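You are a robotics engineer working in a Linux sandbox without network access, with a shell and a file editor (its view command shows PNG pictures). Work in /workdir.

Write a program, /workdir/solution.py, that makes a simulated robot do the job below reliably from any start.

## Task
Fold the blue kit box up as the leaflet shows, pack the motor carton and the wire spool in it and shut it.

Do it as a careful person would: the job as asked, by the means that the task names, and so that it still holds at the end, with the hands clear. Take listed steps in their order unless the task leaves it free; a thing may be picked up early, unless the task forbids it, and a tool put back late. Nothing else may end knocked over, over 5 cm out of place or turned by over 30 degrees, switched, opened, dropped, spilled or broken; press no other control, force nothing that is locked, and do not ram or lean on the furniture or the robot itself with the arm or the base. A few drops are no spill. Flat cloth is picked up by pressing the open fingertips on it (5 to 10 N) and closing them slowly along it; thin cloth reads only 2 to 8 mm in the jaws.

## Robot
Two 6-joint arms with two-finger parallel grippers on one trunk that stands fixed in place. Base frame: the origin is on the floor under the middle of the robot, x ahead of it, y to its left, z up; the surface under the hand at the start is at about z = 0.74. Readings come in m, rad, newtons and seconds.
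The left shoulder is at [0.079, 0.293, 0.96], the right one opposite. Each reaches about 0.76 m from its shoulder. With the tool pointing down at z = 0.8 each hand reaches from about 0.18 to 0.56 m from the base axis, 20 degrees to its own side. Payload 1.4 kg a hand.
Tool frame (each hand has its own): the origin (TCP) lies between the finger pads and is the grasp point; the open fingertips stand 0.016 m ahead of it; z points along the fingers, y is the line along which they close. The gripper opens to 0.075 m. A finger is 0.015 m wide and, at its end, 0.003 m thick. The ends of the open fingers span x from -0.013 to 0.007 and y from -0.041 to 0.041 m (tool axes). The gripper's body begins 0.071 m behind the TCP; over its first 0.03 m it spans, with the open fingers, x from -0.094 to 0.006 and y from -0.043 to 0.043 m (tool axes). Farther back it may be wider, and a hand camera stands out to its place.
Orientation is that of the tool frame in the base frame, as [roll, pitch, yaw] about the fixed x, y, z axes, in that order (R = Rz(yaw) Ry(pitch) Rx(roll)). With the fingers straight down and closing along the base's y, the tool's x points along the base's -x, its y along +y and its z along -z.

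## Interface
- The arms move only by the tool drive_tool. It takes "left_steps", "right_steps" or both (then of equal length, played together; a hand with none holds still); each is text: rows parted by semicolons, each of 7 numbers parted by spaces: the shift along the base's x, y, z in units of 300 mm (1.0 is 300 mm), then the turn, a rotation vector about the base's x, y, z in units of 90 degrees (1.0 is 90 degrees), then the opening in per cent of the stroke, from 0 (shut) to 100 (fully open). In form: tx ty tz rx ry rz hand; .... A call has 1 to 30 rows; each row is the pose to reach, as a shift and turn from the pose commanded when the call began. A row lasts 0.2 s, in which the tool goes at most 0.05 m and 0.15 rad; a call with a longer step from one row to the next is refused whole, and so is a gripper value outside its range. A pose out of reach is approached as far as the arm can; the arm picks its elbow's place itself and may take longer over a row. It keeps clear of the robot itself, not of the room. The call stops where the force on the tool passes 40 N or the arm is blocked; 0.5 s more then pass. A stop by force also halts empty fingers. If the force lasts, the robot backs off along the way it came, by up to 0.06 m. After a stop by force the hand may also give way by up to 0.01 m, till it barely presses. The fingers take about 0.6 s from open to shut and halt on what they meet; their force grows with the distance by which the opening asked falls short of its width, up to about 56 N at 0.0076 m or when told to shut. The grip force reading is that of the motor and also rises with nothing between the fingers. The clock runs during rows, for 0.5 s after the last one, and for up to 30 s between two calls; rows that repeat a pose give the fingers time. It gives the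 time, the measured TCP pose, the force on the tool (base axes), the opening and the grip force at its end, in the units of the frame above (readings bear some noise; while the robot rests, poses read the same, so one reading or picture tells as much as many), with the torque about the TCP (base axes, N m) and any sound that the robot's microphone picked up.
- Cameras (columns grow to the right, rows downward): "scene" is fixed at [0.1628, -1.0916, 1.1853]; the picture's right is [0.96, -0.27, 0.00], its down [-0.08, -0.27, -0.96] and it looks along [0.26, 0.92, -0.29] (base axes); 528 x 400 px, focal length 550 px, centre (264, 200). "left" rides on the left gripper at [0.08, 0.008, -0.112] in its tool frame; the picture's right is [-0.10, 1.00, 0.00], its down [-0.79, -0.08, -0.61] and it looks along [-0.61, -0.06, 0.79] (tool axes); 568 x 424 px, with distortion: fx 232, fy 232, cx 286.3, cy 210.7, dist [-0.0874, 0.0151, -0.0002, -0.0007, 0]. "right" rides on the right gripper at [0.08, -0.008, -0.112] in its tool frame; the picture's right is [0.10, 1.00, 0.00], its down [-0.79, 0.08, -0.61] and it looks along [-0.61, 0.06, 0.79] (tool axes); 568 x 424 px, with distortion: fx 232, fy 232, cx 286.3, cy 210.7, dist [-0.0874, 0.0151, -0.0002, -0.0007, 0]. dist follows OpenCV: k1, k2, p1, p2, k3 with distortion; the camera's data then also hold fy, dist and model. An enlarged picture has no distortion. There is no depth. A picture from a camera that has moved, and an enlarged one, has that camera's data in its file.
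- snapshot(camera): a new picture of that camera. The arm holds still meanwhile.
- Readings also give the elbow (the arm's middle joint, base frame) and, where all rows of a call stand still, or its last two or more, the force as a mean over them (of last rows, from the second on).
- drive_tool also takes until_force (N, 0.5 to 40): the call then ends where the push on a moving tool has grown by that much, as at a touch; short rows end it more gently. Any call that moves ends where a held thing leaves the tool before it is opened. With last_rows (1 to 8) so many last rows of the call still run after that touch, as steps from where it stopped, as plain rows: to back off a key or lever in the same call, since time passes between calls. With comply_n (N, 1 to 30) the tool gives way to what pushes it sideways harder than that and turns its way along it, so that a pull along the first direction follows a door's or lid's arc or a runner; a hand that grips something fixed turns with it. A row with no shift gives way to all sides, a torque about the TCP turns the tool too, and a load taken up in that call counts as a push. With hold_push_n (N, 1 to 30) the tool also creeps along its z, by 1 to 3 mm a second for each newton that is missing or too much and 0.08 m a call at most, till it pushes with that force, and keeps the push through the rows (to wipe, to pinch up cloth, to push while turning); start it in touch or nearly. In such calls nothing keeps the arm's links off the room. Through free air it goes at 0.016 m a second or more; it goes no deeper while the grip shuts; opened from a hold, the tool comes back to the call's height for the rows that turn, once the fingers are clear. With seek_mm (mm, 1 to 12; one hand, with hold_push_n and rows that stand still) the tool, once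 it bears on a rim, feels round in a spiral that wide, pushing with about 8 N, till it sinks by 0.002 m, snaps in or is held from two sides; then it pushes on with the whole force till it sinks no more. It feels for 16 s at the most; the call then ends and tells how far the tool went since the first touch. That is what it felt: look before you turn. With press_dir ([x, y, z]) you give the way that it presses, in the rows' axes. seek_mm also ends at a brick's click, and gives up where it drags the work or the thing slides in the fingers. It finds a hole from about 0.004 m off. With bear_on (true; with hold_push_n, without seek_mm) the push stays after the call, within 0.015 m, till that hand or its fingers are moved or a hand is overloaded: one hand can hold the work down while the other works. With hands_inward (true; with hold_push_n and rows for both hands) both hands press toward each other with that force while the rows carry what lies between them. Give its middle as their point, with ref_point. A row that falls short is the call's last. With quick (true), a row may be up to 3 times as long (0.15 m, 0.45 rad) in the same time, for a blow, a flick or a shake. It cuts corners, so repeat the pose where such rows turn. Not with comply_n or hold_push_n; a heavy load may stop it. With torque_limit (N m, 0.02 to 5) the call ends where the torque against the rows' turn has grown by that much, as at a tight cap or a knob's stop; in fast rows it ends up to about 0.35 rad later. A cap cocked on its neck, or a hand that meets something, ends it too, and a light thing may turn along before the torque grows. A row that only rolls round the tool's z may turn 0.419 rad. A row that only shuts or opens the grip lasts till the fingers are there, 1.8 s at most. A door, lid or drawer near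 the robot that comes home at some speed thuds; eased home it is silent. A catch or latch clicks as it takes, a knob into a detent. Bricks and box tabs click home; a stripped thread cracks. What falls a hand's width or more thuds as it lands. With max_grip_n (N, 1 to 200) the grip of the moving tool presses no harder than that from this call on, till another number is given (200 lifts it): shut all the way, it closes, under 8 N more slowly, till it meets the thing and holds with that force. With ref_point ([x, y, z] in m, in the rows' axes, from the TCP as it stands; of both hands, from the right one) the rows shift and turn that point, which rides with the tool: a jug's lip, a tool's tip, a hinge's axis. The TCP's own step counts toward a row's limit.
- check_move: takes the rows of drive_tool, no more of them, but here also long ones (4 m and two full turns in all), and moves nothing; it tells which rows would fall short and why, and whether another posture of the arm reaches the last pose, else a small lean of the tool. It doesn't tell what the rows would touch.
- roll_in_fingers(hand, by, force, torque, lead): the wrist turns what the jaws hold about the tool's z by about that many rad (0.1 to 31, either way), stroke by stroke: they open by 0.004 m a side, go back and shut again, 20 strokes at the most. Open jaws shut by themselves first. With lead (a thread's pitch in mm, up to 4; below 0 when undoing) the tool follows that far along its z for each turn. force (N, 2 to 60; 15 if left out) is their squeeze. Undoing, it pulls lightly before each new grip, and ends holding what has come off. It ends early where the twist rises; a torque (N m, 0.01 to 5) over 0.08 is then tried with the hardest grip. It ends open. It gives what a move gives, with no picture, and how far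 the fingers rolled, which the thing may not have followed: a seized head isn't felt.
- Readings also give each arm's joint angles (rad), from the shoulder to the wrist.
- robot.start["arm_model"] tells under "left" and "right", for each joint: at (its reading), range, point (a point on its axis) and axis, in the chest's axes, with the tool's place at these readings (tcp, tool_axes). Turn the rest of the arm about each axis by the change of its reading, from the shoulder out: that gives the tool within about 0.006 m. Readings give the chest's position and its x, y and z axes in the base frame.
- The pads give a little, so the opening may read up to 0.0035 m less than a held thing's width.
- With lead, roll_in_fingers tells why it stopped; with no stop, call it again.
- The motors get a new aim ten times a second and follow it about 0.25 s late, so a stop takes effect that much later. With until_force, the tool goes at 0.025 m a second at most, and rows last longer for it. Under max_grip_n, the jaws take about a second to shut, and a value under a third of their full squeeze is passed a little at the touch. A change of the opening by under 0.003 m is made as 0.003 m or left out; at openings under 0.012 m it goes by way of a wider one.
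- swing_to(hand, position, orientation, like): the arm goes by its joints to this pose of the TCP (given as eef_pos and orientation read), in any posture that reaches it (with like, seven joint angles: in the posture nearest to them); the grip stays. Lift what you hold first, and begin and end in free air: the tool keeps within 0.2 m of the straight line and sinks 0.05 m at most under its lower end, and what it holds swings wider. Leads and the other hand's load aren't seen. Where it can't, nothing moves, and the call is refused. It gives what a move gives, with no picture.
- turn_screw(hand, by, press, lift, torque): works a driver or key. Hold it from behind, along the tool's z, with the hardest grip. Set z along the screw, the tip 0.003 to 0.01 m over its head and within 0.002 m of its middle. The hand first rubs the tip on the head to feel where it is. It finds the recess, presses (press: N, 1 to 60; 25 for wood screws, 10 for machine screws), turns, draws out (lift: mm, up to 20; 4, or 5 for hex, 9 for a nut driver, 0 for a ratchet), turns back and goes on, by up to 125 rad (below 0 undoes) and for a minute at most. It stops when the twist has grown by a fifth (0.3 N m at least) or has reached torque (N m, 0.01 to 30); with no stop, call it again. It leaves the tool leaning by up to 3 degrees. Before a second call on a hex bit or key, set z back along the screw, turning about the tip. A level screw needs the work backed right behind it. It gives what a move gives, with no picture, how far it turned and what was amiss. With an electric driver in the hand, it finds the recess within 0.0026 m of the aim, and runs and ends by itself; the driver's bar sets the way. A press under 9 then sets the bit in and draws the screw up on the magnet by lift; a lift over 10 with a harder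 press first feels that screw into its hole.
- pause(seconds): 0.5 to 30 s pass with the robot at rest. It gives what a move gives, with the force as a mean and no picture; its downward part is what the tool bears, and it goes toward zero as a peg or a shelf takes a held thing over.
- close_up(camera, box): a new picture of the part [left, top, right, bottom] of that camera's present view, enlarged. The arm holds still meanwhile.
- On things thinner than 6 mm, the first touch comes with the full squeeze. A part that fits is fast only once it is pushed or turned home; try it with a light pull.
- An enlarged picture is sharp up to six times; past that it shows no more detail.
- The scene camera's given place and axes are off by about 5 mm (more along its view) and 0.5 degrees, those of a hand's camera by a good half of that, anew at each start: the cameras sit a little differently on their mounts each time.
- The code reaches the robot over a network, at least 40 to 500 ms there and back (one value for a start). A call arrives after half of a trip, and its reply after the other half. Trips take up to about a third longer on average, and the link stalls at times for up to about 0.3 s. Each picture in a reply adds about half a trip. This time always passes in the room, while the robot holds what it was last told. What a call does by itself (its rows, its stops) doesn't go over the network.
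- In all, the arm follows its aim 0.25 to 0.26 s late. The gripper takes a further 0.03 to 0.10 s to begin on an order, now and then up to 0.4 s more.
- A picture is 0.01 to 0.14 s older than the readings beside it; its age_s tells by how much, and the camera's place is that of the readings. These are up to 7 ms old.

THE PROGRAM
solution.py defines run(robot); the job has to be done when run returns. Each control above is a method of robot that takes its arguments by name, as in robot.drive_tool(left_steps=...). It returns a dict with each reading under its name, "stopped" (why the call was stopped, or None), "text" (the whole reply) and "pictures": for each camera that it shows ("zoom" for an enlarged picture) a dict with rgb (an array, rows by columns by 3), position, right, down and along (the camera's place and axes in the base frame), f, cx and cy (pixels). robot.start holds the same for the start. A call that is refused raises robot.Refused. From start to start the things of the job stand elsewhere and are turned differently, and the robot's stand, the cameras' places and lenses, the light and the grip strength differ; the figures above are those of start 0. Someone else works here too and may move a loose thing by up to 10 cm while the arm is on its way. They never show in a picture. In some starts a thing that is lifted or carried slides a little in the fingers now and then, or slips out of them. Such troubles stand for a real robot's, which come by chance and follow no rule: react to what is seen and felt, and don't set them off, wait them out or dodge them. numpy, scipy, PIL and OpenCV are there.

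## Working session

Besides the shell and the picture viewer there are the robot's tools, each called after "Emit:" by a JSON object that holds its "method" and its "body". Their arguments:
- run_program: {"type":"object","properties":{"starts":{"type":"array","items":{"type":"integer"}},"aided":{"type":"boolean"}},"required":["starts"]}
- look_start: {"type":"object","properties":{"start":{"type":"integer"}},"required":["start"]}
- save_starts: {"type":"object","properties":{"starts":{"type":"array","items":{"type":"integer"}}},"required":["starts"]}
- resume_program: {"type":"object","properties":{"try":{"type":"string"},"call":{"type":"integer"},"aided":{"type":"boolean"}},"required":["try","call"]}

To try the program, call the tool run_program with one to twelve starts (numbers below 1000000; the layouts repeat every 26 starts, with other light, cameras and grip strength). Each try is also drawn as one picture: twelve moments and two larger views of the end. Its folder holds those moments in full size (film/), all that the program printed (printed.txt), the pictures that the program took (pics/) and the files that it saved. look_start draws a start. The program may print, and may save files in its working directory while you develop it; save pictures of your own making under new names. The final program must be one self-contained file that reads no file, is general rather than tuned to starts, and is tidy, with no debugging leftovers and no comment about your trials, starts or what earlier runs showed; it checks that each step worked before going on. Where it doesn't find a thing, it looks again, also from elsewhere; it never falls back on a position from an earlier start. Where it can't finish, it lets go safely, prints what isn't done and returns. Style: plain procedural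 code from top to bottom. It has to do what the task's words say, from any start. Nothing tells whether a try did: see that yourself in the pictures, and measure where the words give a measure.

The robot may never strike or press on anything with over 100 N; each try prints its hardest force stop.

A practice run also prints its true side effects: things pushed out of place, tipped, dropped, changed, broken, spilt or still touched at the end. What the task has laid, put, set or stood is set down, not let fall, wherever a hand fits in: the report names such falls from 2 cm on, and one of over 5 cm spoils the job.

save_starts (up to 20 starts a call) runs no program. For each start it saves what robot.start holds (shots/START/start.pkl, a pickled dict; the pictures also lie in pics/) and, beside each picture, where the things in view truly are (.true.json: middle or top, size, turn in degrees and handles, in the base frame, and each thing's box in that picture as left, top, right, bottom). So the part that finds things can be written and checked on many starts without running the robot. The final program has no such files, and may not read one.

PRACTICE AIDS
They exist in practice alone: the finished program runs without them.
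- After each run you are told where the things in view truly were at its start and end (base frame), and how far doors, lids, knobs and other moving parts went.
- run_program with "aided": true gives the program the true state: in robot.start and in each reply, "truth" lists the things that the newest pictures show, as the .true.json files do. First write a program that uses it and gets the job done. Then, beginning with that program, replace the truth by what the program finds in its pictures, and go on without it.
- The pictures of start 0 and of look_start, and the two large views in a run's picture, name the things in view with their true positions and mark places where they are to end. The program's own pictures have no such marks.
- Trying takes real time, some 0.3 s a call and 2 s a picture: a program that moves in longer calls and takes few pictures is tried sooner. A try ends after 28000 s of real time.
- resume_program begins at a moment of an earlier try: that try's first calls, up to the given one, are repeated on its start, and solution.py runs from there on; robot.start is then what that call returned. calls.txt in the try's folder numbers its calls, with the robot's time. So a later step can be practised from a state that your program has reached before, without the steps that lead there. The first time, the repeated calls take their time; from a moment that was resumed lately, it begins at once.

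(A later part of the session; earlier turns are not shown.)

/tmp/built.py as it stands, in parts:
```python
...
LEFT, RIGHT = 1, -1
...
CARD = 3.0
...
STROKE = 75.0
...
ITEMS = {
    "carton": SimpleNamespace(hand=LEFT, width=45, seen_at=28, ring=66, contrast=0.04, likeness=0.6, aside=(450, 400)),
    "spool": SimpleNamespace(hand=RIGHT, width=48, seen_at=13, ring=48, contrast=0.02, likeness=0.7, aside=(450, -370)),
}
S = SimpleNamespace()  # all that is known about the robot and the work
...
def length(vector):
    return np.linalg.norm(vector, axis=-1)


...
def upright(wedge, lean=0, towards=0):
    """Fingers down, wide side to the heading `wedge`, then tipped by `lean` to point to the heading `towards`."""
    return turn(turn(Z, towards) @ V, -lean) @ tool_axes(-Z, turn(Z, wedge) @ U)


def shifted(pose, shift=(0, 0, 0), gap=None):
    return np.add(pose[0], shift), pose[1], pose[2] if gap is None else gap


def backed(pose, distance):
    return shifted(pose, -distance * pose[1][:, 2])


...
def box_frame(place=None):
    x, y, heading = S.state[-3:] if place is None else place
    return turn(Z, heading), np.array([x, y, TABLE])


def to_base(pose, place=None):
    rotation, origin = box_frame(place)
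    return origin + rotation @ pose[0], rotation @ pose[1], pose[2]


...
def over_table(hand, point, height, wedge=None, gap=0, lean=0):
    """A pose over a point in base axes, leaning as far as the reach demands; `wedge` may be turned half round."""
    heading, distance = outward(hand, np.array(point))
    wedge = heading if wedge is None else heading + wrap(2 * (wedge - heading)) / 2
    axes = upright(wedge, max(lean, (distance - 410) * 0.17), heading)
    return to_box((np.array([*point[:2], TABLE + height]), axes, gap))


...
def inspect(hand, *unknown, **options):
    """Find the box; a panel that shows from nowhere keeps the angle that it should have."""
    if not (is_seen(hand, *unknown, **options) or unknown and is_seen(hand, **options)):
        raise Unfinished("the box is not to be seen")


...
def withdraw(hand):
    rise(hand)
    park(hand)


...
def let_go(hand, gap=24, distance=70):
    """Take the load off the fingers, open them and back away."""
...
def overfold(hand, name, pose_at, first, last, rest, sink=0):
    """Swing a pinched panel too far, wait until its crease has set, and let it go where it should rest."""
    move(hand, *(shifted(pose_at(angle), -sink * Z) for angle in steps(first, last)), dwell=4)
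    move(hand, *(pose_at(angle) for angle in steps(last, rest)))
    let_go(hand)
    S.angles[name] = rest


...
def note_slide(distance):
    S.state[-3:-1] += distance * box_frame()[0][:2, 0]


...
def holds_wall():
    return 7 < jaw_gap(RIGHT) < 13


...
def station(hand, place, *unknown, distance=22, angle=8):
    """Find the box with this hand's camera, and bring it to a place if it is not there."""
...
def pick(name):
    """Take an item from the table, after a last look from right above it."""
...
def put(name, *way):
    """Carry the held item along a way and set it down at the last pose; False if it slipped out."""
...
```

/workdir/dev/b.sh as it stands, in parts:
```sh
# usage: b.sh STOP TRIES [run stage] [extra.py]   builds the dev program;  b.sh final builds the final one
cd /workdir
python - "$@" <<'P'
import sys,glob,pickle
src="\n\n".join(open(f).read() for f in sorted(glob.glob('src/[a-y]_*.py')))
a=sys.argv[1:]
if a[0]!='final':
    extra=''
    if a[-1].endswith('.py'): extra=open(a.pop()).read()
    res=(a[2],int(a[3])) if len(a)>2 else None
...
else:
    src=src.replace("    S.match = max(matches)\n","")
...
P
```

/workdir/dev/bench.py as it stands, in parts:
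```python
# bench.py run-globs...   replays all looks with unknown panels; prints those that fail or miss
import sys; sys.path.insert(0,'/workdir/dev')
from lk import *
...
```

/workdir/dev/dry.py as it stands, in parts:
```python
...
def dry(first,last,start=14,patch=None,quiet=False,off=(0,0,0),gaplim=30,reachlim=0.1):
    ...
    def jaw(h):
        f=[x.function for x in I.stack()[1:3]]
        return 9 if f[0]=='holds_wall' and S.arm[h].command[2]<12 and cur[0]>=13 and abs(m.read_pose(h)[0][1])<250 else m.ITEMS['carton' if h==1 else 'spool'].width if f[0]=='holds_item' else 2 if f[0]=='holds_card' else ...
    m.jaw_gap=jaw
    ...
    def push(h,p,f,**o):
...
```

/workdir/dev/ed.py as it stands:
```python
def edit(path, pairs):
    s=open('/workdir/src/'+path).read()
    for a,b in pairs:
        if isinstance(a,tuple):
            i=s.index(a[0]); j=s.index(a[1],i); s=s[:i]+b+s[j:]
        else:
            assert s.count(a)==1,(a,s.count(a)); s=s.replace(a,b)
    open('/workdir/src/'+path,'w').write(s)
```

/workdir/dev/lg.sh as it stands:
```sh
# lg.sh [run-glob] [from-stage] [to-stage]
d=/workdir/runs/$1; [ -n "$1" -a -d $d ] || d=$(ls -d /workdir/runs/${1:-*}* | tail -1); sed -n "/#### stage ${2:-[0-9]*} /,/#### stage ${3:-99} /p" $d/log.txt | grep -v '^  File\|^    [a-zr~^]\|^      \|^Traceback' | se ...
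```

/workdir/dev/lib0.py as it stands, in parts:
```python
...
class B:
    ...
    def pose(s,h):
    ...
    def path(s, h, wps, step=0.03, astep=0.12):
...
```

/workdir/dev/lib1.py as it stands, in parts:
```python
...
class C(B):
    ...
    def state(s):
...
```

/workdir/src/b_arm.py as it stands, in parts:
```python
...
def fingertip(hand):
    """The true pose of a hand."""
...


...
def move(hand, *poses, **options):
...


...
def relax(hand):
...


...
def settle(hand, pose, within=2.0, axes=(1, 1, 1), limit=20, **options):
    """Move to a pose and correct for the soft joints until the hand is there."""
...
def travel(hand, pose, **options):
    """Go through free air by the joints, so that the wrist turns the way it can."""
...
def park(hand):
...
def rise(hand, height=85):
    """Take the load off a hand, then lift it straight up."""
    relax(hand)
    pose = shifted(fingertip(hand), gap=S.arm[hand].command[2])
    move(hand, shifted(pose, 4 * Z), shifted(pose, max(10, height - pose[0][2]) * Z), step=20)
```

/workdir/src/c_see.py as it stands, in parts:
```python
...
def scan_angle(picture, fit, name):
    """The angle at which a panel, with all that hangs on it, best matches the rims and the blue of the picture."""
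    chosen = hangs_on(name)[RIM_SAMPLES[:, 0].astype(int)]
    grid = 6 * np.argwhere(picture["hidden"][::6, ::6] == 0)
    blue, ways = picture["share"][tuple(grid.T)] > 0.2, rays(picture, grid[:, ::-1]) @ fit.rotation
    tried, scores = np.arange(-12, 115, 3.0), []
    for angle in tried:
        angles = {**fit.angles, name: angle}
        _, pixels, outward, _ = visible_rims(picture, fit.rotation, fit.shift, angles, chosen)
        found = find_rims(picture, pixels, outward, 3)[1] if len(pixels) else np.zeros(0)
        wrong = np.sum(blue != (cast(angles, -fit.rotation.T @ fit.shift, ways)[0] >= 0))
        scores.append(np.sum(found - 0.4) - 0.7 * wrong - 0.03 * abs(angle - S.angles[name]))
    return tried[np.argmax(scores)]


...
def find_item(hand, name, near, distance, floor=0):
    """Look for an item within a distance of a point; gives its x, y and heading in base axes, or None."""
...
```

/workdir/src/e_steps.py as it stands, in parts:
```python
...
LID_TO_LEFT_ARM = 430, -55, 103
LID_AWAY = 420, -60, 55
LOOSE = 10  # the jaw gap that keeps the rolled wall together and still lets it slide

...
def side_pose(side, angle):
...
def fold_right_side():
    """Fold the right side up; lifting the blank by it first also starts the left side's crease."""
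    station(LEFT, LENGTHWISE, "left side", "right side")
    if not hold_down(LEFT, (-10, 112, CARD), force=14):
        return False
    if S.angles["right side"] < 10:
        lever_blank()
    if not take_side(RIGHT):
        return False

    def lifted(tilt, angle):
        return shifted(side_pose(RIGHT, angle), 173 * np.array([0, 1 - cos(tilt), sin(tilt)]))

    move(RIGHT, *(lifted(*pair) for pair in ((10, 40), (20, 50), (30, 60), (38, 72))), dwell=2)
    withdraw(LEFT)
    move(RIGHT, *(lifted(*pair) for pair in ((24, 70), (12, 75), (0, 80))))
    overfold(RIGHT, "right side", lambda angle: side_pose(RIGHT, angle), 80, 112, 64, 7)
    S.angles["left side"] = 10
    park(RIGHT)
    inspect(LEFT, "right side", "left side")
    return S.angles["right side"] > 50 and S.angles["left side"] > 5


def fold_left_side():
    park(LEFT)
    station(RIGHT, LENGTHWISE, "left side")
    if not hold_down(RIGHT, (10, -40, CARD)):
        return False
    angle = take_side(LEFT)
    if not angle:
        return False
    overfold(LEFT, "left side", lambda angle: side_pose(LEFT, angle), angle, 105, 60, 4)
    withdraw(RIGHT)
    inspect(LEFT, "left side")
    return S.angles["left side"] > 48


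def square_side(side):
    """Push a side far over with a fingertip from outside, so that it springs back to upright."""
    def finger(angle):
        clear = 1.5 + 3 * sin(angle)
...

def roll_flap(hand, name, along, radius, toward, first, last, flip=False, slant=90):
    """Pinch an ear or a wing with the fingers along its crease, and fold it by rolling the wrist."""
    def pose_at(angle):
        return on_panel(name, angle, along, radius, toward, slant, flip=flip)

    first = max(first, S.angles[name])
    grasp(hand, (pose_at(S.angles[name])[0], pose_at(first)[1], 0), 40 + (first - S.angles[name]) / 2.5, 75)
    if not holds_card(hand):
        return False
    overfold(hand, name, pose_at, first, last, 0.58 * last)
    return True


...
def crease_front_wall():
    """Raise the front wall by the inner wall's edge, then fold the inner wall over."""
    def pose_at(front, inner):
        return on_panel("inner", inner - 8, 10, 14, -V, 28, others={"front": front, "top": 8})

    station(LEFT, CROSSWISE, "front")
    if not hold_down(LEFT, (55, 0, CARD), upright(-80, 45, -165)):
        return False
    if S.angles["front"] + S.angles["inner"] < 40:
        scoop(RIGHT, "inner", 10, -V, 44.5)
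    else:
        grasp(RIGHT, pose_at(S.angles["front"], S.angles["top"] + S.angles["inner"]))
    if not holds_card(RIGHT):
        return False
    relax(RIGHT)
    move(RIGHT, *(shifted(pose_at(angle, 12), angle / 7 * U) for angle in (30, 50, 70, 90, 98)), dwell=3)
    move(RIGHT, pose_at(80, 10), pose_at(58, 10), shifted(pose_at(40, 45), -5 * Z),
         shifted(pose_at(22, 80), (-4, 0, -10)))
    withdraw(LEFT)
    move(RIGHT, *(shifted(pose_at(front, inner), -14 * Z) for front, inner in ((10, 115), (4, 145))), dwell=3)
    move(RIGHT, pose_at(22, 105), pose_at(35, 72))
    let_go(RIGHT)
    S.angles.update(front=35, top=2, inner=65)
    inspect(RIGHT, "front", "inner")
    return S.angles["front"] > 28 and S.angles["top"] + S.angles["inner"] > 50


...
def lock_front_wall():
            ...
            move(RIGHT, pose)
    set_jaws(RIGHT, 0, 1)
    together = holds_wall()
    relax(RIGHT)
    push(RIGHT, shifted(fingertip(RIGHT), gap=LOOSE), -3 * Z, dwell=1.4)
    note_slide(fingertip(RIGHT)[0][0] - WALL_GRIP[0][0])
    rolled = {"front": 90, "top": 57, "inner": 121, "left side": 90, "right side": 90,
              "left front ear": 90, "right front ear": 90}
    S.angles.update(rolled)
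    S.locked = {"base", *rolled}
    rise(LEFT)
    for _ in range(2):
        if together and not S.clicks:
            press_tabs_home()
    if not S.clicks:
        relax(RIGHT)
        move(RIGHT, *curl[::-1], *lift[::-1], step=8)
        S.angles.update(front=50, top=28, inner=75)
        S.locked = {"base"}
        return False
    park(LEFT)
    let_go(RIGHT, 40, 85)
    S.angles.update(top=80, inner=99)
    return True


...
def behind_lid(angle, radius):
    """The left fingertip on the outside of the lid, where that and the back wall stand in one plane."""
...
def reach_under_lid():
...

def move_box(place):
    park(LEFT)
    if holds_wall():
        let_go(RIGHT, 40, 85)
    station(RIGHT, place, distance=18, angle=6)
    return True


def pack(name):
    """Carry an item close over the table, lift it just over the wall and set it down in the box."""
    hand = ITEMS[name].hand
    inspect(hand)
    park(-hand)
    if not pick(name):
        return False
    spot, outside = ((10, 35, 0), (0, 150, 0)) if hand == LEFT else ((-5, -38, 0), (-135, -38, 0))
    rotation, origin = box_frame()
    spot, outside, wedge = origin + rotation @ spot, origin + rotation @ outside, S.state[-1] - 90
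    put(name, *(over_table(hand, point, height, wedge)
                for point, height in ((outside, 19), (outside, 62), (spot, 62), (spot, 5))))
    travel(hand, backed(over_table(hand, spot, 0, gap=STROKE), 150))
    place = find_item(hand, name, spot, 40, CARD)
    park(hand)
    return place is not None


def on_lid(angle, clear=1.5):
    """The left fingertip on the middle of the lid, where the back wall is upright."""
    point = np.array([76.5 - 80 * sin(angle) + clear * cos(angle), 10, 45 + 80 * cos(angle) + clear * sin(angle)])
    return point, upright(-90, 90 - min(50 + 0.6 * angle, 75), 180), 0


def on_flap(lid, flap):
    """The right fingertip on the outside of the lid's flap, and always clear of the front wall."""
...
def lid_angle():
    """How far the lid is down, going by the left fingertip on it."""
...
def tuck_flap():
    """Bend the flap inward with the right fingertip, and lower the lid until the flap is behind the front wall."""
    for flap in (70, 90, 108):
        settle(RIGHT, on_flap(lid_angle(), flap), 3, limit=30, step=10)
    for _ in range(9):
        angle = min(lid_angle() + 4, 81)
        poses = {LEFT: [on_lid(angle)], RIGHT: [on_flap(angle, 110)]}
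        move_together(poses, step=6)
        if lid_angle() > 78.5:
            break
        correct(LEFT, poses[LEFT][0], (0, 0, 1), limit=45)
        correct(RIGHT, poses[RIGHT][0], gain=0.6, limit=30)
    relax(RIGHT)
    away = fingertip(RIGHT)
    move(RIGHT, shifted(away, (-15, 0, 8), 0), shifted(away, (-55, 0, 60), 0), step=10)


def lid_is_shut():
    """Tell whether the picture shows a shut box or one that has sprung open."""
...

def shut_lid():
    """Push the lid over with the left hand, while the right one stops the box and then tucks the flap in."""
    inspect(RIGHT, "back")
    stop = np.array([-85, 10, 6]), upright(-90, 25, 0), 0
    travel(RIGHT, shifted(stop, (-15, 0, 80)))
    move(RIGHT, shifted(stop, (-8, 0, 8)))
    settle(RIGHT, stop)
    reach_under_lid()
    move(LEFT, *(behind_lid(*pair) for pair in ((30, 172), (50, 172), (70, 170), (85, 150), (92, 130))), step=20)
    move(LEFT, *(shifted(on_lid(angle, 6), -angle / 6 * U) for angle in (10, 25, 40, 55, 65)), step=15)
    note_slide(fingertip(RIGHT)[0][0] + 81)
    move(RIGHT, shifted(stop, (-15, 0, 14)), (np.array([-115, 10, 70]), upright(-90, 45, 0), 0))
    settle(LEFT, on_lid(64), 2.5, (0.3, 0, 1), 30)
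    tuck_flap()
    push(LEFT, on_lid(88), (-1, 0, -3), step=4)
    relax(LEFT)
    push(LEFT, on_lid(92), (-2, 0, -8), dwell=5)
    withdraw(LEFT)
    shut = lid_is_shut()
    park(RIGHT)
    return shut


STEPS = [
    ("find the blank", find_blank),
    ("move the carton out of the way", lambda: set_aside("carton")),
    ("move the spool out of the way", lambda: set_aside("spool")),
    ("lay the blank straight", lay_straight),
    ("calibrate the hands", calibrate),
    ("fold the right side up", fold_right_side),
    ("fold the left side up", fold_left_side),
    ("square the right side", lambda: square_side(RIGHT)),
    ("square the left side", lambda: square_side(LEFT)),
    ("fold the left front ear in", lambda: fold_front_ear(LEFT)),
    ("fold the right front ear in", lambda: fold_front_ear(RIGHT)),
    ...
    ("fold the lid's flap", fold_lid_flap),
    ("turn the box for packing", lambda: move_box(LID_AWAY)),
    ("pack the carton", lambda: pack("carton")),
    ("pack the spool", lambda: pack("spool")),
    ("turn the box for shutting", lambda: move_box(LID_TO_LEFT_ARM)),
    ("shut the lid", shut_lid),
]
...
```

```bash
cd /workdir && sh dev/lg.sh 084_start0 12 14 | grep -v travel | cut -c1-150 | tail -62
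```

```text
 379 r -50 10 64 > -70 15 61 F-4,-1,0 g2 box(-1,2,-2,t0) feR=96 fr=91 top=11 feL=95 bk=0 
 380 r -123 10 25 > -122 16 27 F-3,2,4 g2  feR=92 fr=18 in=71 feL=91 
 381 l 57 5 85 > 57 8 81 F0,-0,-2 g0 box(1,3,-0,t0) 
 383 r -114 10 -1 > -111 6 31 F1,2,9 g2 box(2,4,4,t0) sL=68 fr=30 in=111 feL=107 
 384 r -113 10 44 > -114 12 42 F2,-2,-1 g2 box(2,4,1,t0) sL=66 fr=35 top=3 in=70 feL=91 
 385 r -114 12 42 > -114 13 42 F0,-0,-0 g2 box(1,4,1,t0) 
 386 r jaws 24 > 24.0 box(1,4,1,t0) in=63
 387 r -95 45 101 > -97 45 98 F-2,0,-1 g24 box(1,4,1,t0) 
LOOK 389 r 270/0.69 122/0.35? ok [401. -18.3 88. ] err [0.4 0.8 0.1] fr 35/35 in 62/63 cpu5.4
#### stage 13 roll the front wall over and lock it call 389 time 676.3 real 486
LOOK 391 l 272/0.66 272/0.66 ok [400.1 -19.2 87.9] err [-0.5 -0.1 0.1] beR -13/-8 cpu0.5
 393 l 55 0 11 > 55 -1 12 F1,3,2 g0  
 394 l 55 0 3 > 60 4 1 F-1,0,14 g0  
LOOK 396 r 232/0.72 ok [400.6 -18.1 88. ] err [0. 1. 0.1] cpu0.2
 398 r -140 -39 46 > -144 -39 50 F-0,1,2 g43  
 399 r -140 -39 46 > -140 -40 46 b3,-0,-3 F-0,-1,0 g43  
 400 r -77 -39 44 > -77 -40 46 b3,-0,-3 F-3,2,1 g43  fr=78 in=78 
 401 r -63 -39 42 > -62 -40 42 b3,-0,-3 F-5,1,3 g44  feR=94 sL=68 fr=91 in=75 feL=110 
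 402 r -62 -39 38 > -60 -40 41 b3,-0,-3 F-6,1,4 g44  feR=132 sR=84 fr=93 feL=114 
 403 r -62 -39 38 > -60 -40 41 b3,0,-5 F-5,0,4 g44  top=4 
 404 r -61 -39 32 > -57 -40 39 b3,0,-5 F-7,3,8 g44  feR=144 sL=72 sR=79 fr=98 feL=121 
 405 r -61 -39 32 > -57 -40 39 b3,0,-10 F-7,3,9 g44  
 406 r -61 -39 25 > -57 -40 40 b3,0,-10 F-9,1,11 g39  feR=142 feL=123 
 407 r -61 -39 25 > -57 -40 39 b3,1,-20 F-10,3,15 g39  feR=141 
 408 r -63 -39 22 > -57 -40 40 b3,1,-20 F-10,2,17 g36  sL=73 in=79 
 409 r -63 -39 22 > -57 -40 40 b2,1,-20 F-10,-0,17 g36  feR=138 sR=77 
 410 r -65 -39 19 > -57 -40 41 b2,1,-20 F-11,3,18 g32  top=2 in=81 feL=125 
 411 r -65 -39 19 > -57 -41 41 b1,1,-20 F-11,4,18 g32  feR=136 
 412 r -67 -39 18 > -58 -41 43 b1,1,-20 F-10,4,18 g26  sL=75 feL=126 
 413 r -67 -39 18 > -58 -41 43 b1,1,-20 F-10,1,18 g26  
 414 r -70 -39 15 > -57 -41 44 b1,1,-20 F-10,3,21 g23  in=83 feL=128 
 415 r -70 -39 15 > -58 -41 44 b0,1,-20 F-10,3,20 g23  feR=133 
 416 r -72 -39 14 > -60 -42 47 b0,1,-20 F-7,3,20 g16  sL=76 top=5 feL=130 
 417 r -72 -39 14 > -60 -42 47 b0,1,-20 F-7,1,19 g16  
 418 r jaws 0 > 0.0  feR=149 sL=73 sR=72 fr=103 top=10 in=72 feL=148
 419 r -59 -43 48 > -58 -44 52 F0,-1,6 g9  feR=128 sL=69 sR=70 fr=100 top=4 feL=128 
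 420 l 43 5 85 > 44 8 83 F-0,3,-2 g0 box(-14,-1,1,t0) 
 422 r -145 -39 105 > -144 -38 101 F-0,-4,-1 g42 box(16,2,1,t0) feR=92 fr=58 top=2 in=63 feL=91 
 423 l 44 8 93 > 45 10 91 F0,-0,-1 g0 box(16,2,1,t0) 
 425 r -144 -38 111 > -145 -36 108 F0,1,-2 g42 box(16,2,1,t0) 
#### again 13 call 426
LOOK 428 l 198/0.40? 188/0.38? FAILED [401.2 -2.8 88. ] err [ 1.5 -15.8 -0.9] sL 90/71 sR 90/71 fr 50/58 top 28/2 in 75/63 cpu0.4
LOOK 430 l 168/0.57 165/0.56 ok [402.7 12. 89.3] err [ 3. -1. 0.4] sL 87/71 sR 77/71 fr 50/58 in 75/63 cpu0.5
 433 r -10 -90 17 > -10 -91 21 F5,-7,-1 g40 box(1,3,-0,t0) REACH -0.19 
 434 r -10 -90 17 > -11 -90 16 b0,0,-4 F-1,3,0 g40 box(1,3,-0,t0) REACH -0.19 
 435 r jaws 0 > 1.9  sR=85
 436 r -44 -88 17 > -32 -90 26 F3,-6,2 g2 box(-19,-4,-2,t3) sR=92 bk=3 REACH -0.19 
 437 r -10 -85 17 > -6 -81 24 b-11,2,0 F2,-2,2 g2 box(7,6,-1,t3) 
 438 r -10 -85 17 > -7 -81 24 b-11,2,0 F2,-2,3 g2 box(6,6,-1,t3) 
 439 r -7 -81 24 > -6 -80 26 F-1,0,-1 g2 box(7,6,-1,t3) 
 440 r jaws 40 > 40.2 box(6,6,-1,t0) sR=86 bk=-0
 441 r -26 -75 92 > -24 -72 89 F1,-0,-2 g40 box(6,6,-1,t0) 
LOOK 444 l 210/0.42? 210/0.42? FAILED [405. -20. 88.] err [ 5.4 -5.9 1.1] sL 87/71 sR 77/86 fr 50/58 top 28/2 in 75/63 cpu0.4
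LOOK 446 l 173/0.60 173/0.61 ok [401.6 -16.2 87.2] err [ 2. -2.2 0.4] sL 84/71 top 28/2 in 75/63 cpu0.4
 448 l 55 0 11 > 56 -0 12 F-0,1,2 g0 box(2,2,-0,t0) 
 449 l 55 0 3 > 60 5 1 F2,1,13 g0 box(3,2,-0,t0) 
LOOK 451 r 137/0.42? 140/0.43? FAILED [401.6 -16.2 87.2] err [ 2. -3.2 0.4] sL 84/71 sR 88/85 fr 50/58 top 28/2 in 75/63 cpu0.4
LOOK 453 r 35/0.20? 45/0.26? FAILED [401.6 -16.2 87.2] err [ 2. -3.2 0.4] sL 84/71 sR 88/85 fr 50/58 top 28/1 in 75/63 cpu0.5
LOOK 455 r 131/0.48? 88/0.33? FAILED [401.6 -16.2 87.2] err [ 2. -3.2 0.4] sL 84/71 sR 88/85 fr 50/58 in 75/63 cpu0.4
<run_path>.Unfinished: the box is not to be seen

#### end 13 call 455 time 783.5 real 555
```

```bash
cd /workdir && sh dev/lg.sh 084_start2 22 99 | cut -c1-150 | head -75; grep -i -c 'moved\|someone' runs/084_start*/calls.txt; ls runs/084_start2
```

```text
#### stage 22 pack the spool call 549 time 986.9 real 729
 550 r travel -107 6 106 > -106 3 108 box(2,-1,-1,t0) 
LOOK 551 r 189/0.66 189/0.66 ok [420.3 -60.5 55.3] err [-0.9 -0.2 0.7] top 80/75 in 99/104 beR 95/90 cpu0.4
 552 r travel -239 -202 150 > -237 -200 152  
ITEM 553 spool [ 452. -375.4 0. ] 0.92 c0.21 true [ 451.3 -370.4 -86.5] z753 t0
 554 r travel -241 -206 130 > -240 -204 133  
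ITEM 555 spool [ 452. -375.4 0. ] 0.91 c0.20 true [ 451.3 -370.4 -86.5] z753 t0
 556 r -241 -206 45 > -239 -207 49 F1,0,1 g75  
 557 r -241 -206 45 > -240 -205 45 b-1,1,-4 F-0,0,1 g75  
 558 r -241 -206 5 > -240 -206 5 b-1,1,-4 F-0,1,-0 g75  
 559 r jaws 0 > 45.8  
 560 r -241 -205 17 > -243 -202 11 F1,-4,-3 g46  
 561 r -241 -205 17 > -241 -206 17 b1,-3,5 F-0,1,-0 g46  
 562 r -135 -38 19 > -135 -41 22 b1,-3,5 F3,-3,0 g46  
 563 r -135 -38 19 > -134 -38 21 b1,-1,2 F1,-2,1 g46  
 564 r -135 -38 62 > -135 -38 60 b1,-1,2 F1,-3,-2 g46  
 565 r -5 -38 62 > -7 -40 64 b1,-1,2 F-5,3,-0 g46 box(86,13,12,t0) bk=11 
 566 r -5 -38 5 > -1 -39 17 b1,-1,2 F2,-1,4 g45 box(102,16,13,t0) 
 567 r -1 -39 17 > -1 -39 18 F-0,-0,-1 g45 box(102,16,13,t0) 
 568 r jaws 68 > 68.0 box(105,17,14,t0) 
 569 r -10 -36 107 > -11 -34 102 F1,-0,-2 g68 box(105,17,14,t0) 
 570 r travel -18 -31 149 > -20 -33 148 box(105,17,14,t0) 
ITEM 571 spool [454.7 -76.3 0. ] 0.85 c0.17 true [ 452.3 -77.4 -115.5] z753 t0
 572 r travel -248 -62 150 > -247 -60 150 box(105,17,14,t0) 
#### stage 23 turn the box for shutting call 572 time 1022.4 real 750
 573 r travel -107 6 106 > -107 3 108 box(105,17,14,t0) 
LOOK 574 r 4/0.01? 142/0.46? FAILED [420.3 -60.5 55.3] err [-45.9 -96.2 -14.3] top 80/73 in 99/105 cpu0.6
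 575 r travel -149 -23 104 > -148 -22 103 box(105,17,14,t0) 
LOOK 576 r 20/0.08? 70/0.85 ok [466.3 35.6 69.6] err [ 0.1 -0. 0. ] top 80/73 in 99/105 cpu0.6
 577 r travel -362 11 150 > -361 11 150  
 578 r travel -73 10 100 > -73 7 102  
 579 r -73 10 15 > -73 8 19 F-3,1,1 g40  
 580 r -73 10 15 > -72 10 16 b-1,2,-3 F1,-2,1 g40  
 581 r jaws 0 > 8.4  in=107
 582 r -73 10 18 > -75 12 17 F-5,2,-1 g8 box(-1,1,-0,t1) 
 583 r -164 -30 18 > -162 -27 15 F-3,3,0 g8 box(-95,3,33,t0) 
 584 r -73 10 1 > -72 10 14 F1,-0,5 g8 box(3,0,-0,t0) 
 585 r -72 10 14 > -72 10 15 F1,-2,0 g8 box(3,0,-0,t0) 
 586 r jaws 40 > 40.5 box(3,0,-0,t0) top=72
 587 r -72 10 99 > -72 12 95 F-0,2,-1 g40 box(3,0,-0,t0) 
 588 r travel -68 83 106 > -66 84 105 box(3,0,-0,t0) 
LOOK 589 r 303/0.83 ok [429.6 -53.8 103.5] err [ 0.4 -1.4 1. ] top 80/72 in 99/106 cpu0.2
#### stage 24 shut the lid call 589 time 1047.0 real 766
 590 r travel -67 84 106 > -66 85 104  
LOOK 591 r 304/0.83 ok [430. -52.2 103.7] err [0.7 0.1 1.2] top 80/72 in 99/106 bk 10/11 cpu1.4
 592 r travel -100 10 86 > -100 10 87  
 593 r -93 10 14 > -97 8 23 F-0,2,4 g0  
 594 r -85 10 6 > -85 12 17 F-0,2,5 g0  
 595 r -85 10 6 > -84 10 16 b0,-1,-10 F-1,4,7 g0  
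 596 r -85 10 6 > -80 9 15 b-1,-2,-19 F-0,2,9 g0  
 597 r -85 10 6 > -82 8 15 b-4,-0,-20 F-1,2,8 g0  
 598 l travel 342 10 151 > 342 10 152  
 599 l 247 10 21 > 248 8 21 F1,-2,-2 g0  
 600 l 79 10 132 > 83 11 132 F2,2,0 g0  bk=81 lid=10 
 601 l -4 10 84 > 5 10 86 F7,4,0 g0  bk=91 lid=59 
 602 r -115 10 70 > -119 10 52 b-5,1,-19 F-1,-2,-2 g0 box(-3,-0,-0,t0) 
 603 l 5 10 81 > 2 9 84 F-4,-3,2 g0 box(-5,-1,-0,t0) wR=86 
 604 l 5 10 81 > 2 9 83 b1,0,-3 F3,2,2 g0 box(-5,-1,-0,t0) lid=61 
 605 r -69 10 98 > -76 12 76 b-5,1,-19 F-1,-2,-0 g0 box(-5,-1,-0,t0) 
 606 r -69 10 98 > -76 12 87 b2,-0,1 F-1,6,-2 g0 box(-5,-1,-0,t0) flap=69 
 607 r -69 10 98 > -74 11 92 b9,-2,11 F-3,1,-2 g0 box(-5,-1,-0,t0) bk=89 flap=67 
 608 r -69 10 98 > -71 11 96 b14,-3,17 F-5,-1,-2 g0 box(-4,-1,-0,t0) bk=87 
 609 r -60 10 103 > -66 10 101 b16,-4,18 F-5,0,-3 g0 box(-4,-1,1,t0) bk=85 flap=70 
 610 r -60 10 103 > -63 10 101 b22,-4,20 F-4,-1,-3 g0 box(-4,-1,1,t0) flap=75 
 611 r -51 10 108 > -55 10 103 b22,-4,20 F-6,-3,-3 g0 box(-4,-1,1,t0) bk=83 lid=59 flap=84 
 612 r -51 10 108 > -55 10 103 b22,-3,21 F-5,-2,-4 g0 box(-4,-1,1,t0) 
 613 r -51 10 108 > -55 10 104 b21,-2,21 F-5,-2,-4 g0 box(-4,-1,1,t0) 
 614 r -51 10 108 > -55 10 104 b21,-2,21 F-4,-2,-4 g0 box(-4,-1,1,t0) 
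 615 l 11 10 91 > 17 9 97 b1,0,-3 F0,-2,5 g0 box(-4,-1,1,t0) lid=56 flap=90 
 615 r -51 10 106 > -50 10 106 b21,-1,21 F-4,-3,-2 g0 box(-4,-1,1,t0) 
 616 l 13 10 94 > 20 9 99 b1,0,-8 F2,-0,6 g0 box(-4,-1,1,t0) lid=54 
 616 r -48 10 112 > -46 10 113 b21,-1,21 F-4,-3,-3 g0 box(-4,-1,1,t0) 
 617 l 15 10 97 > 22 9 101 b1,0,-13 F-1,-4,8 g0 box(-4,-2,1,t0) 
 617 r -45 10 118 > -44 10 116 b20,-1,20 F-4,0,-3 g0 box(-4,-2,1,t0) 
 618 l 17 10 99 > 23 9 101 b1,0,-17 F2,-1,8 g0 box(-4,-2,1,t0) bk=80 flap=86 
runs/084_start0/calls.txt:0
runs/084_start1/calls.txt:0
runs/084_start15/calls.txt:0
runs/084_start2/calls.txt:0
runs/084_start3/calls.txt:0
runs/084_start8/calls.txt:0
calls.pkl
calls.txt
film
film.png
log.txt
looks.pkl
pics
printed.txt
solution.py
stage00.pkl
stage01.pkl
stage02.pkl
stage03.pkl
stage04.pkl
stage05.pkl
stage06.pkl
stage07.pkl
stage08.pkl
stage09.pkl
stage10.pkl
stage11.pkl
stage12.pkl
stage13.pkl
stage14.pkl
stage15.pkl
stage16.pkl
stage17.pkl
stage18.pkl
stage19.pkl
stage20.pkl
stage21.pkl
stage22.pkl
stage23.pkl
stage24.pkl
```

```bash
cd /workdir && for s in 0 1 2 3 8 15; do echo == $s; sh dev/lg.sh 084_start$s 3 4 | grep LOOK | cut -c1-70 ; sh dev/lg.sh 084_start$s 5 6 | grep LOOK | tail -1;  sh dev/lg.sh 084_start$s 9 99 | grep 'FAILED\|^ !' | grep -v 'click\|held thing' | cut -c1-140 | head -12; done
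```

```text
== 0
LOOK 56 r 261/0.63 259/0.63 ok [370.5 44.3 17.8] err [-6.5 0.3 -1.2] c
LOOK 75 r 260/0.71 ok [374.2 14.1 9.5] err [-5.8 1.1 -1.5] cpu0.2
LOOK 92 r 282/0.78 ok [391. 0.5 1.7] err [-7. 0.5 -1.3] cpu0.2
LOOK 162 l 274/0.75 ok [388.9 -3.6 3. ] err [0.3 0.4 0.1] sL 12/10 sR 60/61 cpu2.3
LOOK 362 l 299/0.72? 300/0.72? FAILED [405. -20.1 87.2] err [0.4 1. 0.3] fr 12/11 cpu3.3
LOOK 364 l 139/0.67? 143/0.68? FAILED [405. -20.1 87.2] err [0.4 1. 0.3] fr 12/11 cpu3.0
LOOK 428 l 198/0.40? 188/0.38? FAILED [401.2 -2.8 88. ] err [ 1.5 -15.8 -0.9] sL 90/71 sR 90/71 fr 50/58 top 28/2 in 75/63 cpu0.4
LOOK 444 l 210/0.42? 210/0.42? FAILED [405. -20. 88.] err [ 5.4 -5.9 1.1] sL 87/71 sR 77/86 fr 50/58 top 28/2 in 75/63 cpu0.4
LOOK 451 r 137/0.42? 140/0.43? FAILED [401.6 -16.2 87.2] err [ 2. -3.2 0.4] sL 84/71 sR 88/85 fr 50/58 top 28/2 in 75/63 cpu0.4
LOOK 453 r 35/0.20? 45/0.26? FAILED [401.6 -16.2 87.2] err [ 2. -3.2 0.4] sL 84/71 sR 88/85 fr 50/58 top 28/1 in 75/63 cpu0.5
LOOK 455 r 131/0.48? 88/0.33? FAILED [401.6 -16.2 87.2] err [ 2. -3.2 0.4] sL 84/71 sR 88/85 fr 50/58 in 75/63 cpu0.4
== 1
LOOK 56 r 303/0.85 ok [399. 93.9 -2.2] err [-3. -9.1 -0.2] cpu0.2
LOOK 81 r 308/0.88 ok [391.1 8.7 -0.5] err [-3.9 -9.3 -0.5] cpu0.2
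LOOK 150 l 292/0.89 ok [388.8 8.8 -0. ] err [-0.2 0.1 -0.6] sL 14/12 sR 62/61 cpu2.7
LOOK 460 l 324/0.78? 323/0.78? FAILED [400.1 -15.7 89.5] err [-1.9 3.6 -4.1] beR 94/87 cpu2.7
LOOK 518 l 240/0.78? 239/0.78? FAILED [428.8 -53. 102.3] err [-1.2 -0.7 -0.3] lid 6/2 flap 77/80 cpu4.1
LOOK 637 r 100/0.47? 15/0.06? FAILED [432.3 -61.4 103.2] err [-0.7 -0.2 -0.4] top 80/75 in 99/104 beL 96/91 bk 52/90 lid 46/92 flap 80/88 cp
LOOK 639 r 170/0.60? 171/0.60? FAILED [432.3 -61.4 103.2] err [-0.7 -0.2 -0.4] top 80/75 in 99/104 beL 96/91 bk 52/90 lid 46/92 flap 80/88 c
LOOK 641 r 125/0.45? 36/0.14? FAILED [432.3 -61.4 103.2] err [-0.7 -0.2 -0.4] top 80/75 in 99/104 beL 96/91 bk 52/90 lid 46/92 flap 80/88 cp
== 2
LOOK 56 r 319/0.76 ok [404.9 -84.6 29.4] err [-13.1 -0.6 -0.6] cpu0.2
LOOK 80 r 311/0.84 ok [390.4 -5.6 5.8] err [-12.6 -1.6 -0.2] cpu0.2
LOOK 97 r 306/0.86 ok [390. -1.2 2. ] err [-12. -1.2 -1. ] cpu0.3
LOOK 166 l 288/0.81 ok [391.2 -2.2 2.9] err [-1.1 0.1 0.4] sR 58/61 sL 13/11 cpu2.8
LOOK 443 l 326/0.77? 326/0.77? FAILED [395.1 -21.5 90.7] err [-1.1 0.8 -1.8] beR 94/90 cpu2.7
LOOK 502 l 239/0.80? 238/0.80? FAILED [429.4 -56.9 102.8] err [-1.9 0.4 0.3] in 99/103 lid 6/1 flap 77/79 cpu4.2
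LOOK 574 r 4/0.01? 142/0.46? FAILED [420.3 -60.5 55.3] err [-45.9 -96.2 -14.3] top 80/73 in 99/105 cpu0.6
LOOK 630 r 110/0.34? 52/0.18? FAILED [430.2 -53.1 103.7] err [-9.1 22.3 0.2] top 80/72 in 99/106 bk 90/51 beL 94/89 lid 92/50 flap 87/63 cpu
LOOK 632 r 124/0.42? 61/0.49? FAILED [430.2 -53.1 103.7] err [-9.1 22.3 0.2] top 80/72 in 99/106 bk 90/51 beL 94/89 lid 92/50 flap 87/63 cpu
LOOK 670 r 119/0.46? 22/0.08? FAILED [438.2 -73.5 104.2] err [ 2.9 -12.1 -2.3] top 80/72 in 99/106 bk 90/52 lid 92/52 flap 87/50 cpu3.1
LOOK 672 r 173/0.61? 45/0.42? FAILED [438.2 -73.5 104.2] err [ 2.9 -12.1 -2.3] top 80/72 in 99/106 bk 90/52 lid 92/52 flap 87/50 cpu2.7
LOOK 719 r 122/0.46? 27/0.10? FAILED [435.9 -63.2 107.4] err [-3.3 -9.8 -0.1] top 80/72 in 99/106 bk 90/52 lid 92/52 flap 87/43 cpu3.3
LOOK 721 r 172/0.60? 34/0.31? FAILED [435.9 -63.2 107.4] err [-3.3 -9.8 -0.1] top 80/72 in 99/106 bk 90/52 lid 92/52 flap 87/43 cpu3.5
LOOK 723 r 157/0.44? 147/0.39? FAILED [435.9 -63.2 107.4] err [-3.3 -9.8 -0.1] top 80/72 in 99/106 bk 90/52 lid 92/52 flap 87/43 cpu3.7
== 3
LOOK 65 r 311/0.84 ok [ 383.2 -130.9 8.7] err [1.2 4.1 0.7] cpu0.2
LOOK 93 r 310/0.85 ok [388.3 -11.9 2.2] err [0.3 5.1 0.2] cpu0.3
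LOOK 163 l 290/0.85 ok [386.6 -15.5 2.5] err [-0.1 0.5 0.1] sR 60/60 sL 14/13 cpu2.5
 ! 404 stopped in row 5 (left hand): the arm was blocked; the commanded pose is now the measured one
LOOK 469 l 321/0.78? 322/0.78? FAILED [398.5 -9.6 90. ] err [-0.2 0.4 -1.3] beR 94/89 cpu2.4
LOOK 518 l 254/0.79? 255/0.79? FAILED [430.9 -57.1 102.9] err [-0.8 -2.1 0.5] cpu2.2
LOOK 533 l 223/0.76? 224/0.77? FAILED [435.6 -59.4 103.1] err [ 2.9 -4.5 0.7] lid 6/2 flap 77/80 cpu5.0
LOOK 653 r 96/0.47? 16/0.07? FAILED [433. -60.7 103.2] err [ 1.3 1.3 -0.2] top 80/74 in 99/104 bk 52/91 lid 46/92 flap 80/88 cpu3.1
LOOK 655 r 160/0.64? 158/0.63? FAILED [433. -60.7 103.2] err [ 1.3 1.3 -0.2] top 80/74 in 99/104 bk 52/91 lid 46/92 flap 80/88 cpu3.0
LOOK 657 r 162/0.62? 114/0.46? FAILED [433. -60.7 103.2] err [ 1.3 1.3 -0.2] top 80/74 in 99/104 bk 52/91 lid 46/92 flap 80/88 cpu3.2
== 8
LOOK 39 r 326/0.81 ok [487.7 -96.4 -50.9] err [5.7 2.6 0.1] cpu0.2
LOOK 70 r 274/0.84 ok [383.3 17.4 -6.3] err [5.3 2.4 0.7] cpu0.2
LOOK 92 r 326/0.90 ok [390.1 5.2 -3.3] err [6.1 2.2 0.7] cpu0.3
LOOK 161 l 283/0.86 ok [384. 3.9 -2.5] err [-0.9 -0.2 -0.6] sL 14/12 sR 62/60 cpu2.4
LOOK 403 l 319/0.76? 318/0.76? FAILED [400.6 -5.7 91.2] err [-3.4 5.1 -4.9] beR 94/86 cpu2.6
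LOOK 463 l 228/0.76? 229/0.76? FAILED [431.7 -53.6 102.8] err [-1.3 1.3 -0.3] lid 6/2 flap 77/79 cpu4.4
LOOK 583 r 104/0.49? 15/0.06? FAILED [431.5 -60.2 103.4] err [0.5 1.6 0.3] wR 84/88 in 99/104 top 80/75 bk 52/91 lid 46/92 flap 80/88 cpu3.1
LOOK 585 r 200/0.61? 202/0.61? FAILED [431.5 -60.2 103.4] err [0.5 1.6 0.3] wR 84/88 in 99/104 top 80/75 bk 52/91 lid 46/92 flap 80/88 cpu2.
LOOK 587 r 167/0.63? 32/0.12? FAILED [431.5 -60.2 103.4] err [0.5 1.6 0.3] wR 84/88 in 99/104 top 80/75 bk 52/91 lid 46/92 flap 80/88 cpu3.5
== 15
LOOK 65 r 375/0.89 ok [440.8 37.6 53.5] err [-12.2 -3.4 -1.5] cpu0.2
LOOK 91 r 330/0.83 ok [403.3 -2.2 13.6] err [-12.7 -8.2 -1.4] cpu0.2
LOOK 109 r 317/0.88 ok [391.6 3. 3.5] err [-11.4 -4. -1.5] cpu0.2
LOOK 176 l 286/0.84 ok [394.8 -1.5 4.1] err [-0. 0.7 1. ] sL 13/11 sR 61/60 cpu2.7
LOOK 253 l 79/0.32? 67/0.30? FAILED [395.3 -0.4 3.4] err [-0.5 2.9 0.3] fr -3/0 sL 84/79 sR 125/79 cpu0.5
LOOK 423 l 323/0.77? 323/0.77? FAILED [398.7 -20.3 89.9] err [-0.1 3. -3.2] beR 94/88 cpu2.5
LOOK 597 r 106/0.48? 102/0.49? FAILED [435.8 -64. 103.2] err [-1. -0.8 1.1] in 99/106 top 80/73 bk 52/91 lid 46/92 flap 80/88 cpu2.4
LOOK 599 r 139/0.57? 139/0.57? FAILED [435.8 -64. 103.2] err [-1. -0.8 1.1] in 99/106 top 80/73 bk 52/91 lid 46/92 flap 80/88 cpu2.5
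LOOK 601 r 166/0.63? 42/0.17? FAILED [435.8 -64. 103.2] err [-1. -0.8 1.1] in 99/106 top 80/73 bk 52/91 lid 46/92 flap 80/88 cpu2.9
```

```bash
cd /workdir && cat > /tmp/e1.py <<'E'
import sys; sys.path.insert(0,'/workdir/dev')
from ed import edit
edit('b_arm.py', [
('''    move(hand, shifted(pose, 4 * Z), shifted(pose, max(10, height - pose[0][2]) * Z), step=20)
''','''    for _ in range(2):
        if move(hand, shifted(pose, 4 * Z), shifted(pose, max(10, height - pose[0][2]) * Z), step=20):
            return
'''),
])
edit('c_see.py', [('np.arange(-12, 115, 3.0)','np.arange(-12, 100, 3.0)')])
edit('e_steps.py', [
('''80, 112, 64, 7)
    S.angles["left side"] = 10''','''80, 141, 80, 7)
    S.angles["left side"] = 12'''),
('S.angles["right side"] > 50 and','S.angles["right side"] > 74 and'),
(('    overfold(LEFT, "left side"', 'def roll_flap('), '''    withdraw(RIGHT)
    overfold(LEFT, "left side", lambda angle: side_pose(LEFT, angle), angle, 141, 80, 7)
    park(LEFT)
    inspect(RIGHT, "left side")
    return S.angles["left side"] > 74


'''),
('''    ("square the right side", lambda: square_side(RIGHT)),
    ("square the left side", lambda: square_side(LEFT)),
''',''),
('LOOSE = 10 ','LOOSE = 9 '),
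('''    relax(RIGHT)
    push(RIGHT, shifted(fingertip(RIGHT), gap=LOOSE), -3 * Z, dwell=1.4)
''','''    relax(RIGHT)
    grip = fingertip(RIGHT)
    for gap in (13, LOOSE):
        push(RIGHT, shifted(grip, gap=gap), -2 * Z, dwell=1)
'''),
('''    S.angles.update(rolled)
    S.locked = {"base", *rolled}
''','''    unrolled = {**S.angles, "front": 55, "top": 30 if together else 2, "inner": 70}
    S.angles, S.locked = {**S.angles, **rolled}, {"base", *rolled}
'''),
('''        S.angles.update(front=50, top=28, inner=75)
        S.locked = {"base"}
''','''        S.angles, S.locked = unrolled, {"base"}
'''),
('S.angles.update(top=80, inner=99)','S.angles.update(top=77, inner=102)'),
(('def pack(', 'def on_lid('), '''def pack(name):
    """Carry an item close over the table, lift it over the wall and set it down in the box."""
    def over(point, height):
        return over_table(hand, box_frame()[1] + box_frame()[0] @ point, height, S.state[-1] - 90)

    hand = ITEMS[name].hand
    spot, outside = ((10, 35, 0), (0, 150, 0)) if hand == LEFT else ((-5, -38, 0), (-135, -38, 0))
    park(-hand)
    station(hand, LID_AWAY, distance=30, angle=10)
    if not pick(name):
        return False
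    here = fingertip(hand)[0] * [1, 1, 0]
    way = [over(here, 80)] if length(here) < 160 else [over(outside, 19), over(outside, 80)]
    put(name, *way, over(spot, 80), over(spot, 5))
    inspect(hand)
    travel(hand, shifted(backed(over(spot, 0), 150), gap=STROKE))
    place = find_item(hand, name, to_base(over(spot, 0))[0], 24, CARD)
    park(hand)
    return place is not None


'''),
('''    for flap in (70, 90, 108):
''','''    move(RIGHT, on_flap(lid_angle(), 40))
    for flap in (70, 90, 108):
'''),
('''    move(RIGHT, shifted(away, (-15, 0, 8), 0), shifted(away, (-55, 0, 60), 0), step=10)
''','''    move(RIGHT, shifted(away, (-15, 0, 8), 0), shifted(away, (-55, 0, 60), 0), step=10)
    return lid_angle() > 72
'''),
(('def shut_lid(', 'STEPS = ['), '''def shut_lid():
    """Push the lid over with the left hand, while the right one stops the box and then tucks the flap in."""
    park(LEFT)
    station(RIGHT, LID_TO_LEFT_ARM, "back", distance=18, angle=6)
    stop = np.array([-85, 10, 6]), upright(-90, 25, 0), 0
    travel(RIGHT, shifted(stop, (-15, 0, 80)))
    move(RIGHT, shifted(stop, (-8, 0, 8)))
    settle(RIGHT, stop)
    if fingertip(RIGHT)[0][2] > 13:
        return False
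    reach_under_lid()
    move(LEFT, *(behind_lid(*pair) for pair in ((30, 172), (50, 172), (70, 170), (85, 150), (92, 130))), step=20)
    move(LEFT, *(shifted(on_lid(angle, 6), -angle / 6 * U) for angle in (10, 25, 40, 55, 65)), step=15)
    note_slide(fingertip(RIGHT)[0][0] + 81)
    relax(RIGHT)
    move(RIGHT, shifted(stop, (-15, 0, 14)), (np.array([-120, 10, 100]), upright(-90, 45, 0), 0))
    settle(LEFT, on_lid(64), 2.5, (0.3, 0, 1), 30)
    if lid_angle() > 55 and tuck_flap():
        push(LEFT, on_lid(88), (-1, 0, -3), step=4)
        relax(LEFT)
        push(LEFT, on_lid(92), (-2, 0, -8), dwell=5)
    rise(LEFT, 160)
    park(LEFT)
    shut = lid_is_shut()
    park(RIGHT)
    return shut


'''),
(('def move_box(', 'def pack('), '''def release_box():
    park(LEFT)
    if holds_wall():
        let_go(RIGHT, 40, 85)
    station(RIGHT, LID_AWAY, distance=18, angle=6)
    return True


'''),
('("turn the box for packing", lambda: move_box(LID_AWAY)),','("turn the box for packing", release_box),'),
('''    ("turn the box for shutting", lambda: move_box(LID_TO_LEFT_ARM)),
''',''),
])
E
python /tmp/e1.py && sed -i 's/cur\[0\]>=13/cur[0]>=11/g' dev/dry.py && sh dev/b.sh 22 3 && python dev/dry.py 18 22 2>&1 | tail -20 | cut -c1-150; python - <<'E'
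import re
s=open('/workdir/src/e_steps.py').read(); t=s[s.index('STEPS = ['):]
for i,m in enumerate(re.findall(r'\("([^"]+)", ',t)): print(i,m,end='; ')
E
```

```text
21 returned False
21 shut_lid:1463 l GAP 19  
0 find the blank; 1 move the carton out of the way; 2 move the spool out of the way; 3 lay the blank straight; 4 calibrate the hands; 5 fold the right side up; 6 fold the left side up; 7 fold the left front ear in; 8 fold the right front ear in; 9 turn the box; 10 fold the front wall up; 11 roll the front wall over and lock it; 12 fold the left back ear in; 13 fold the right back ear in; 14 fold the back wall up; 15 fold the left wing; 16 fold the right wing; 17 fold the lid's flap; 18 turn the box for packing; 19 pack the carton; 20 pack the spool; 21 shut the lid; 
```

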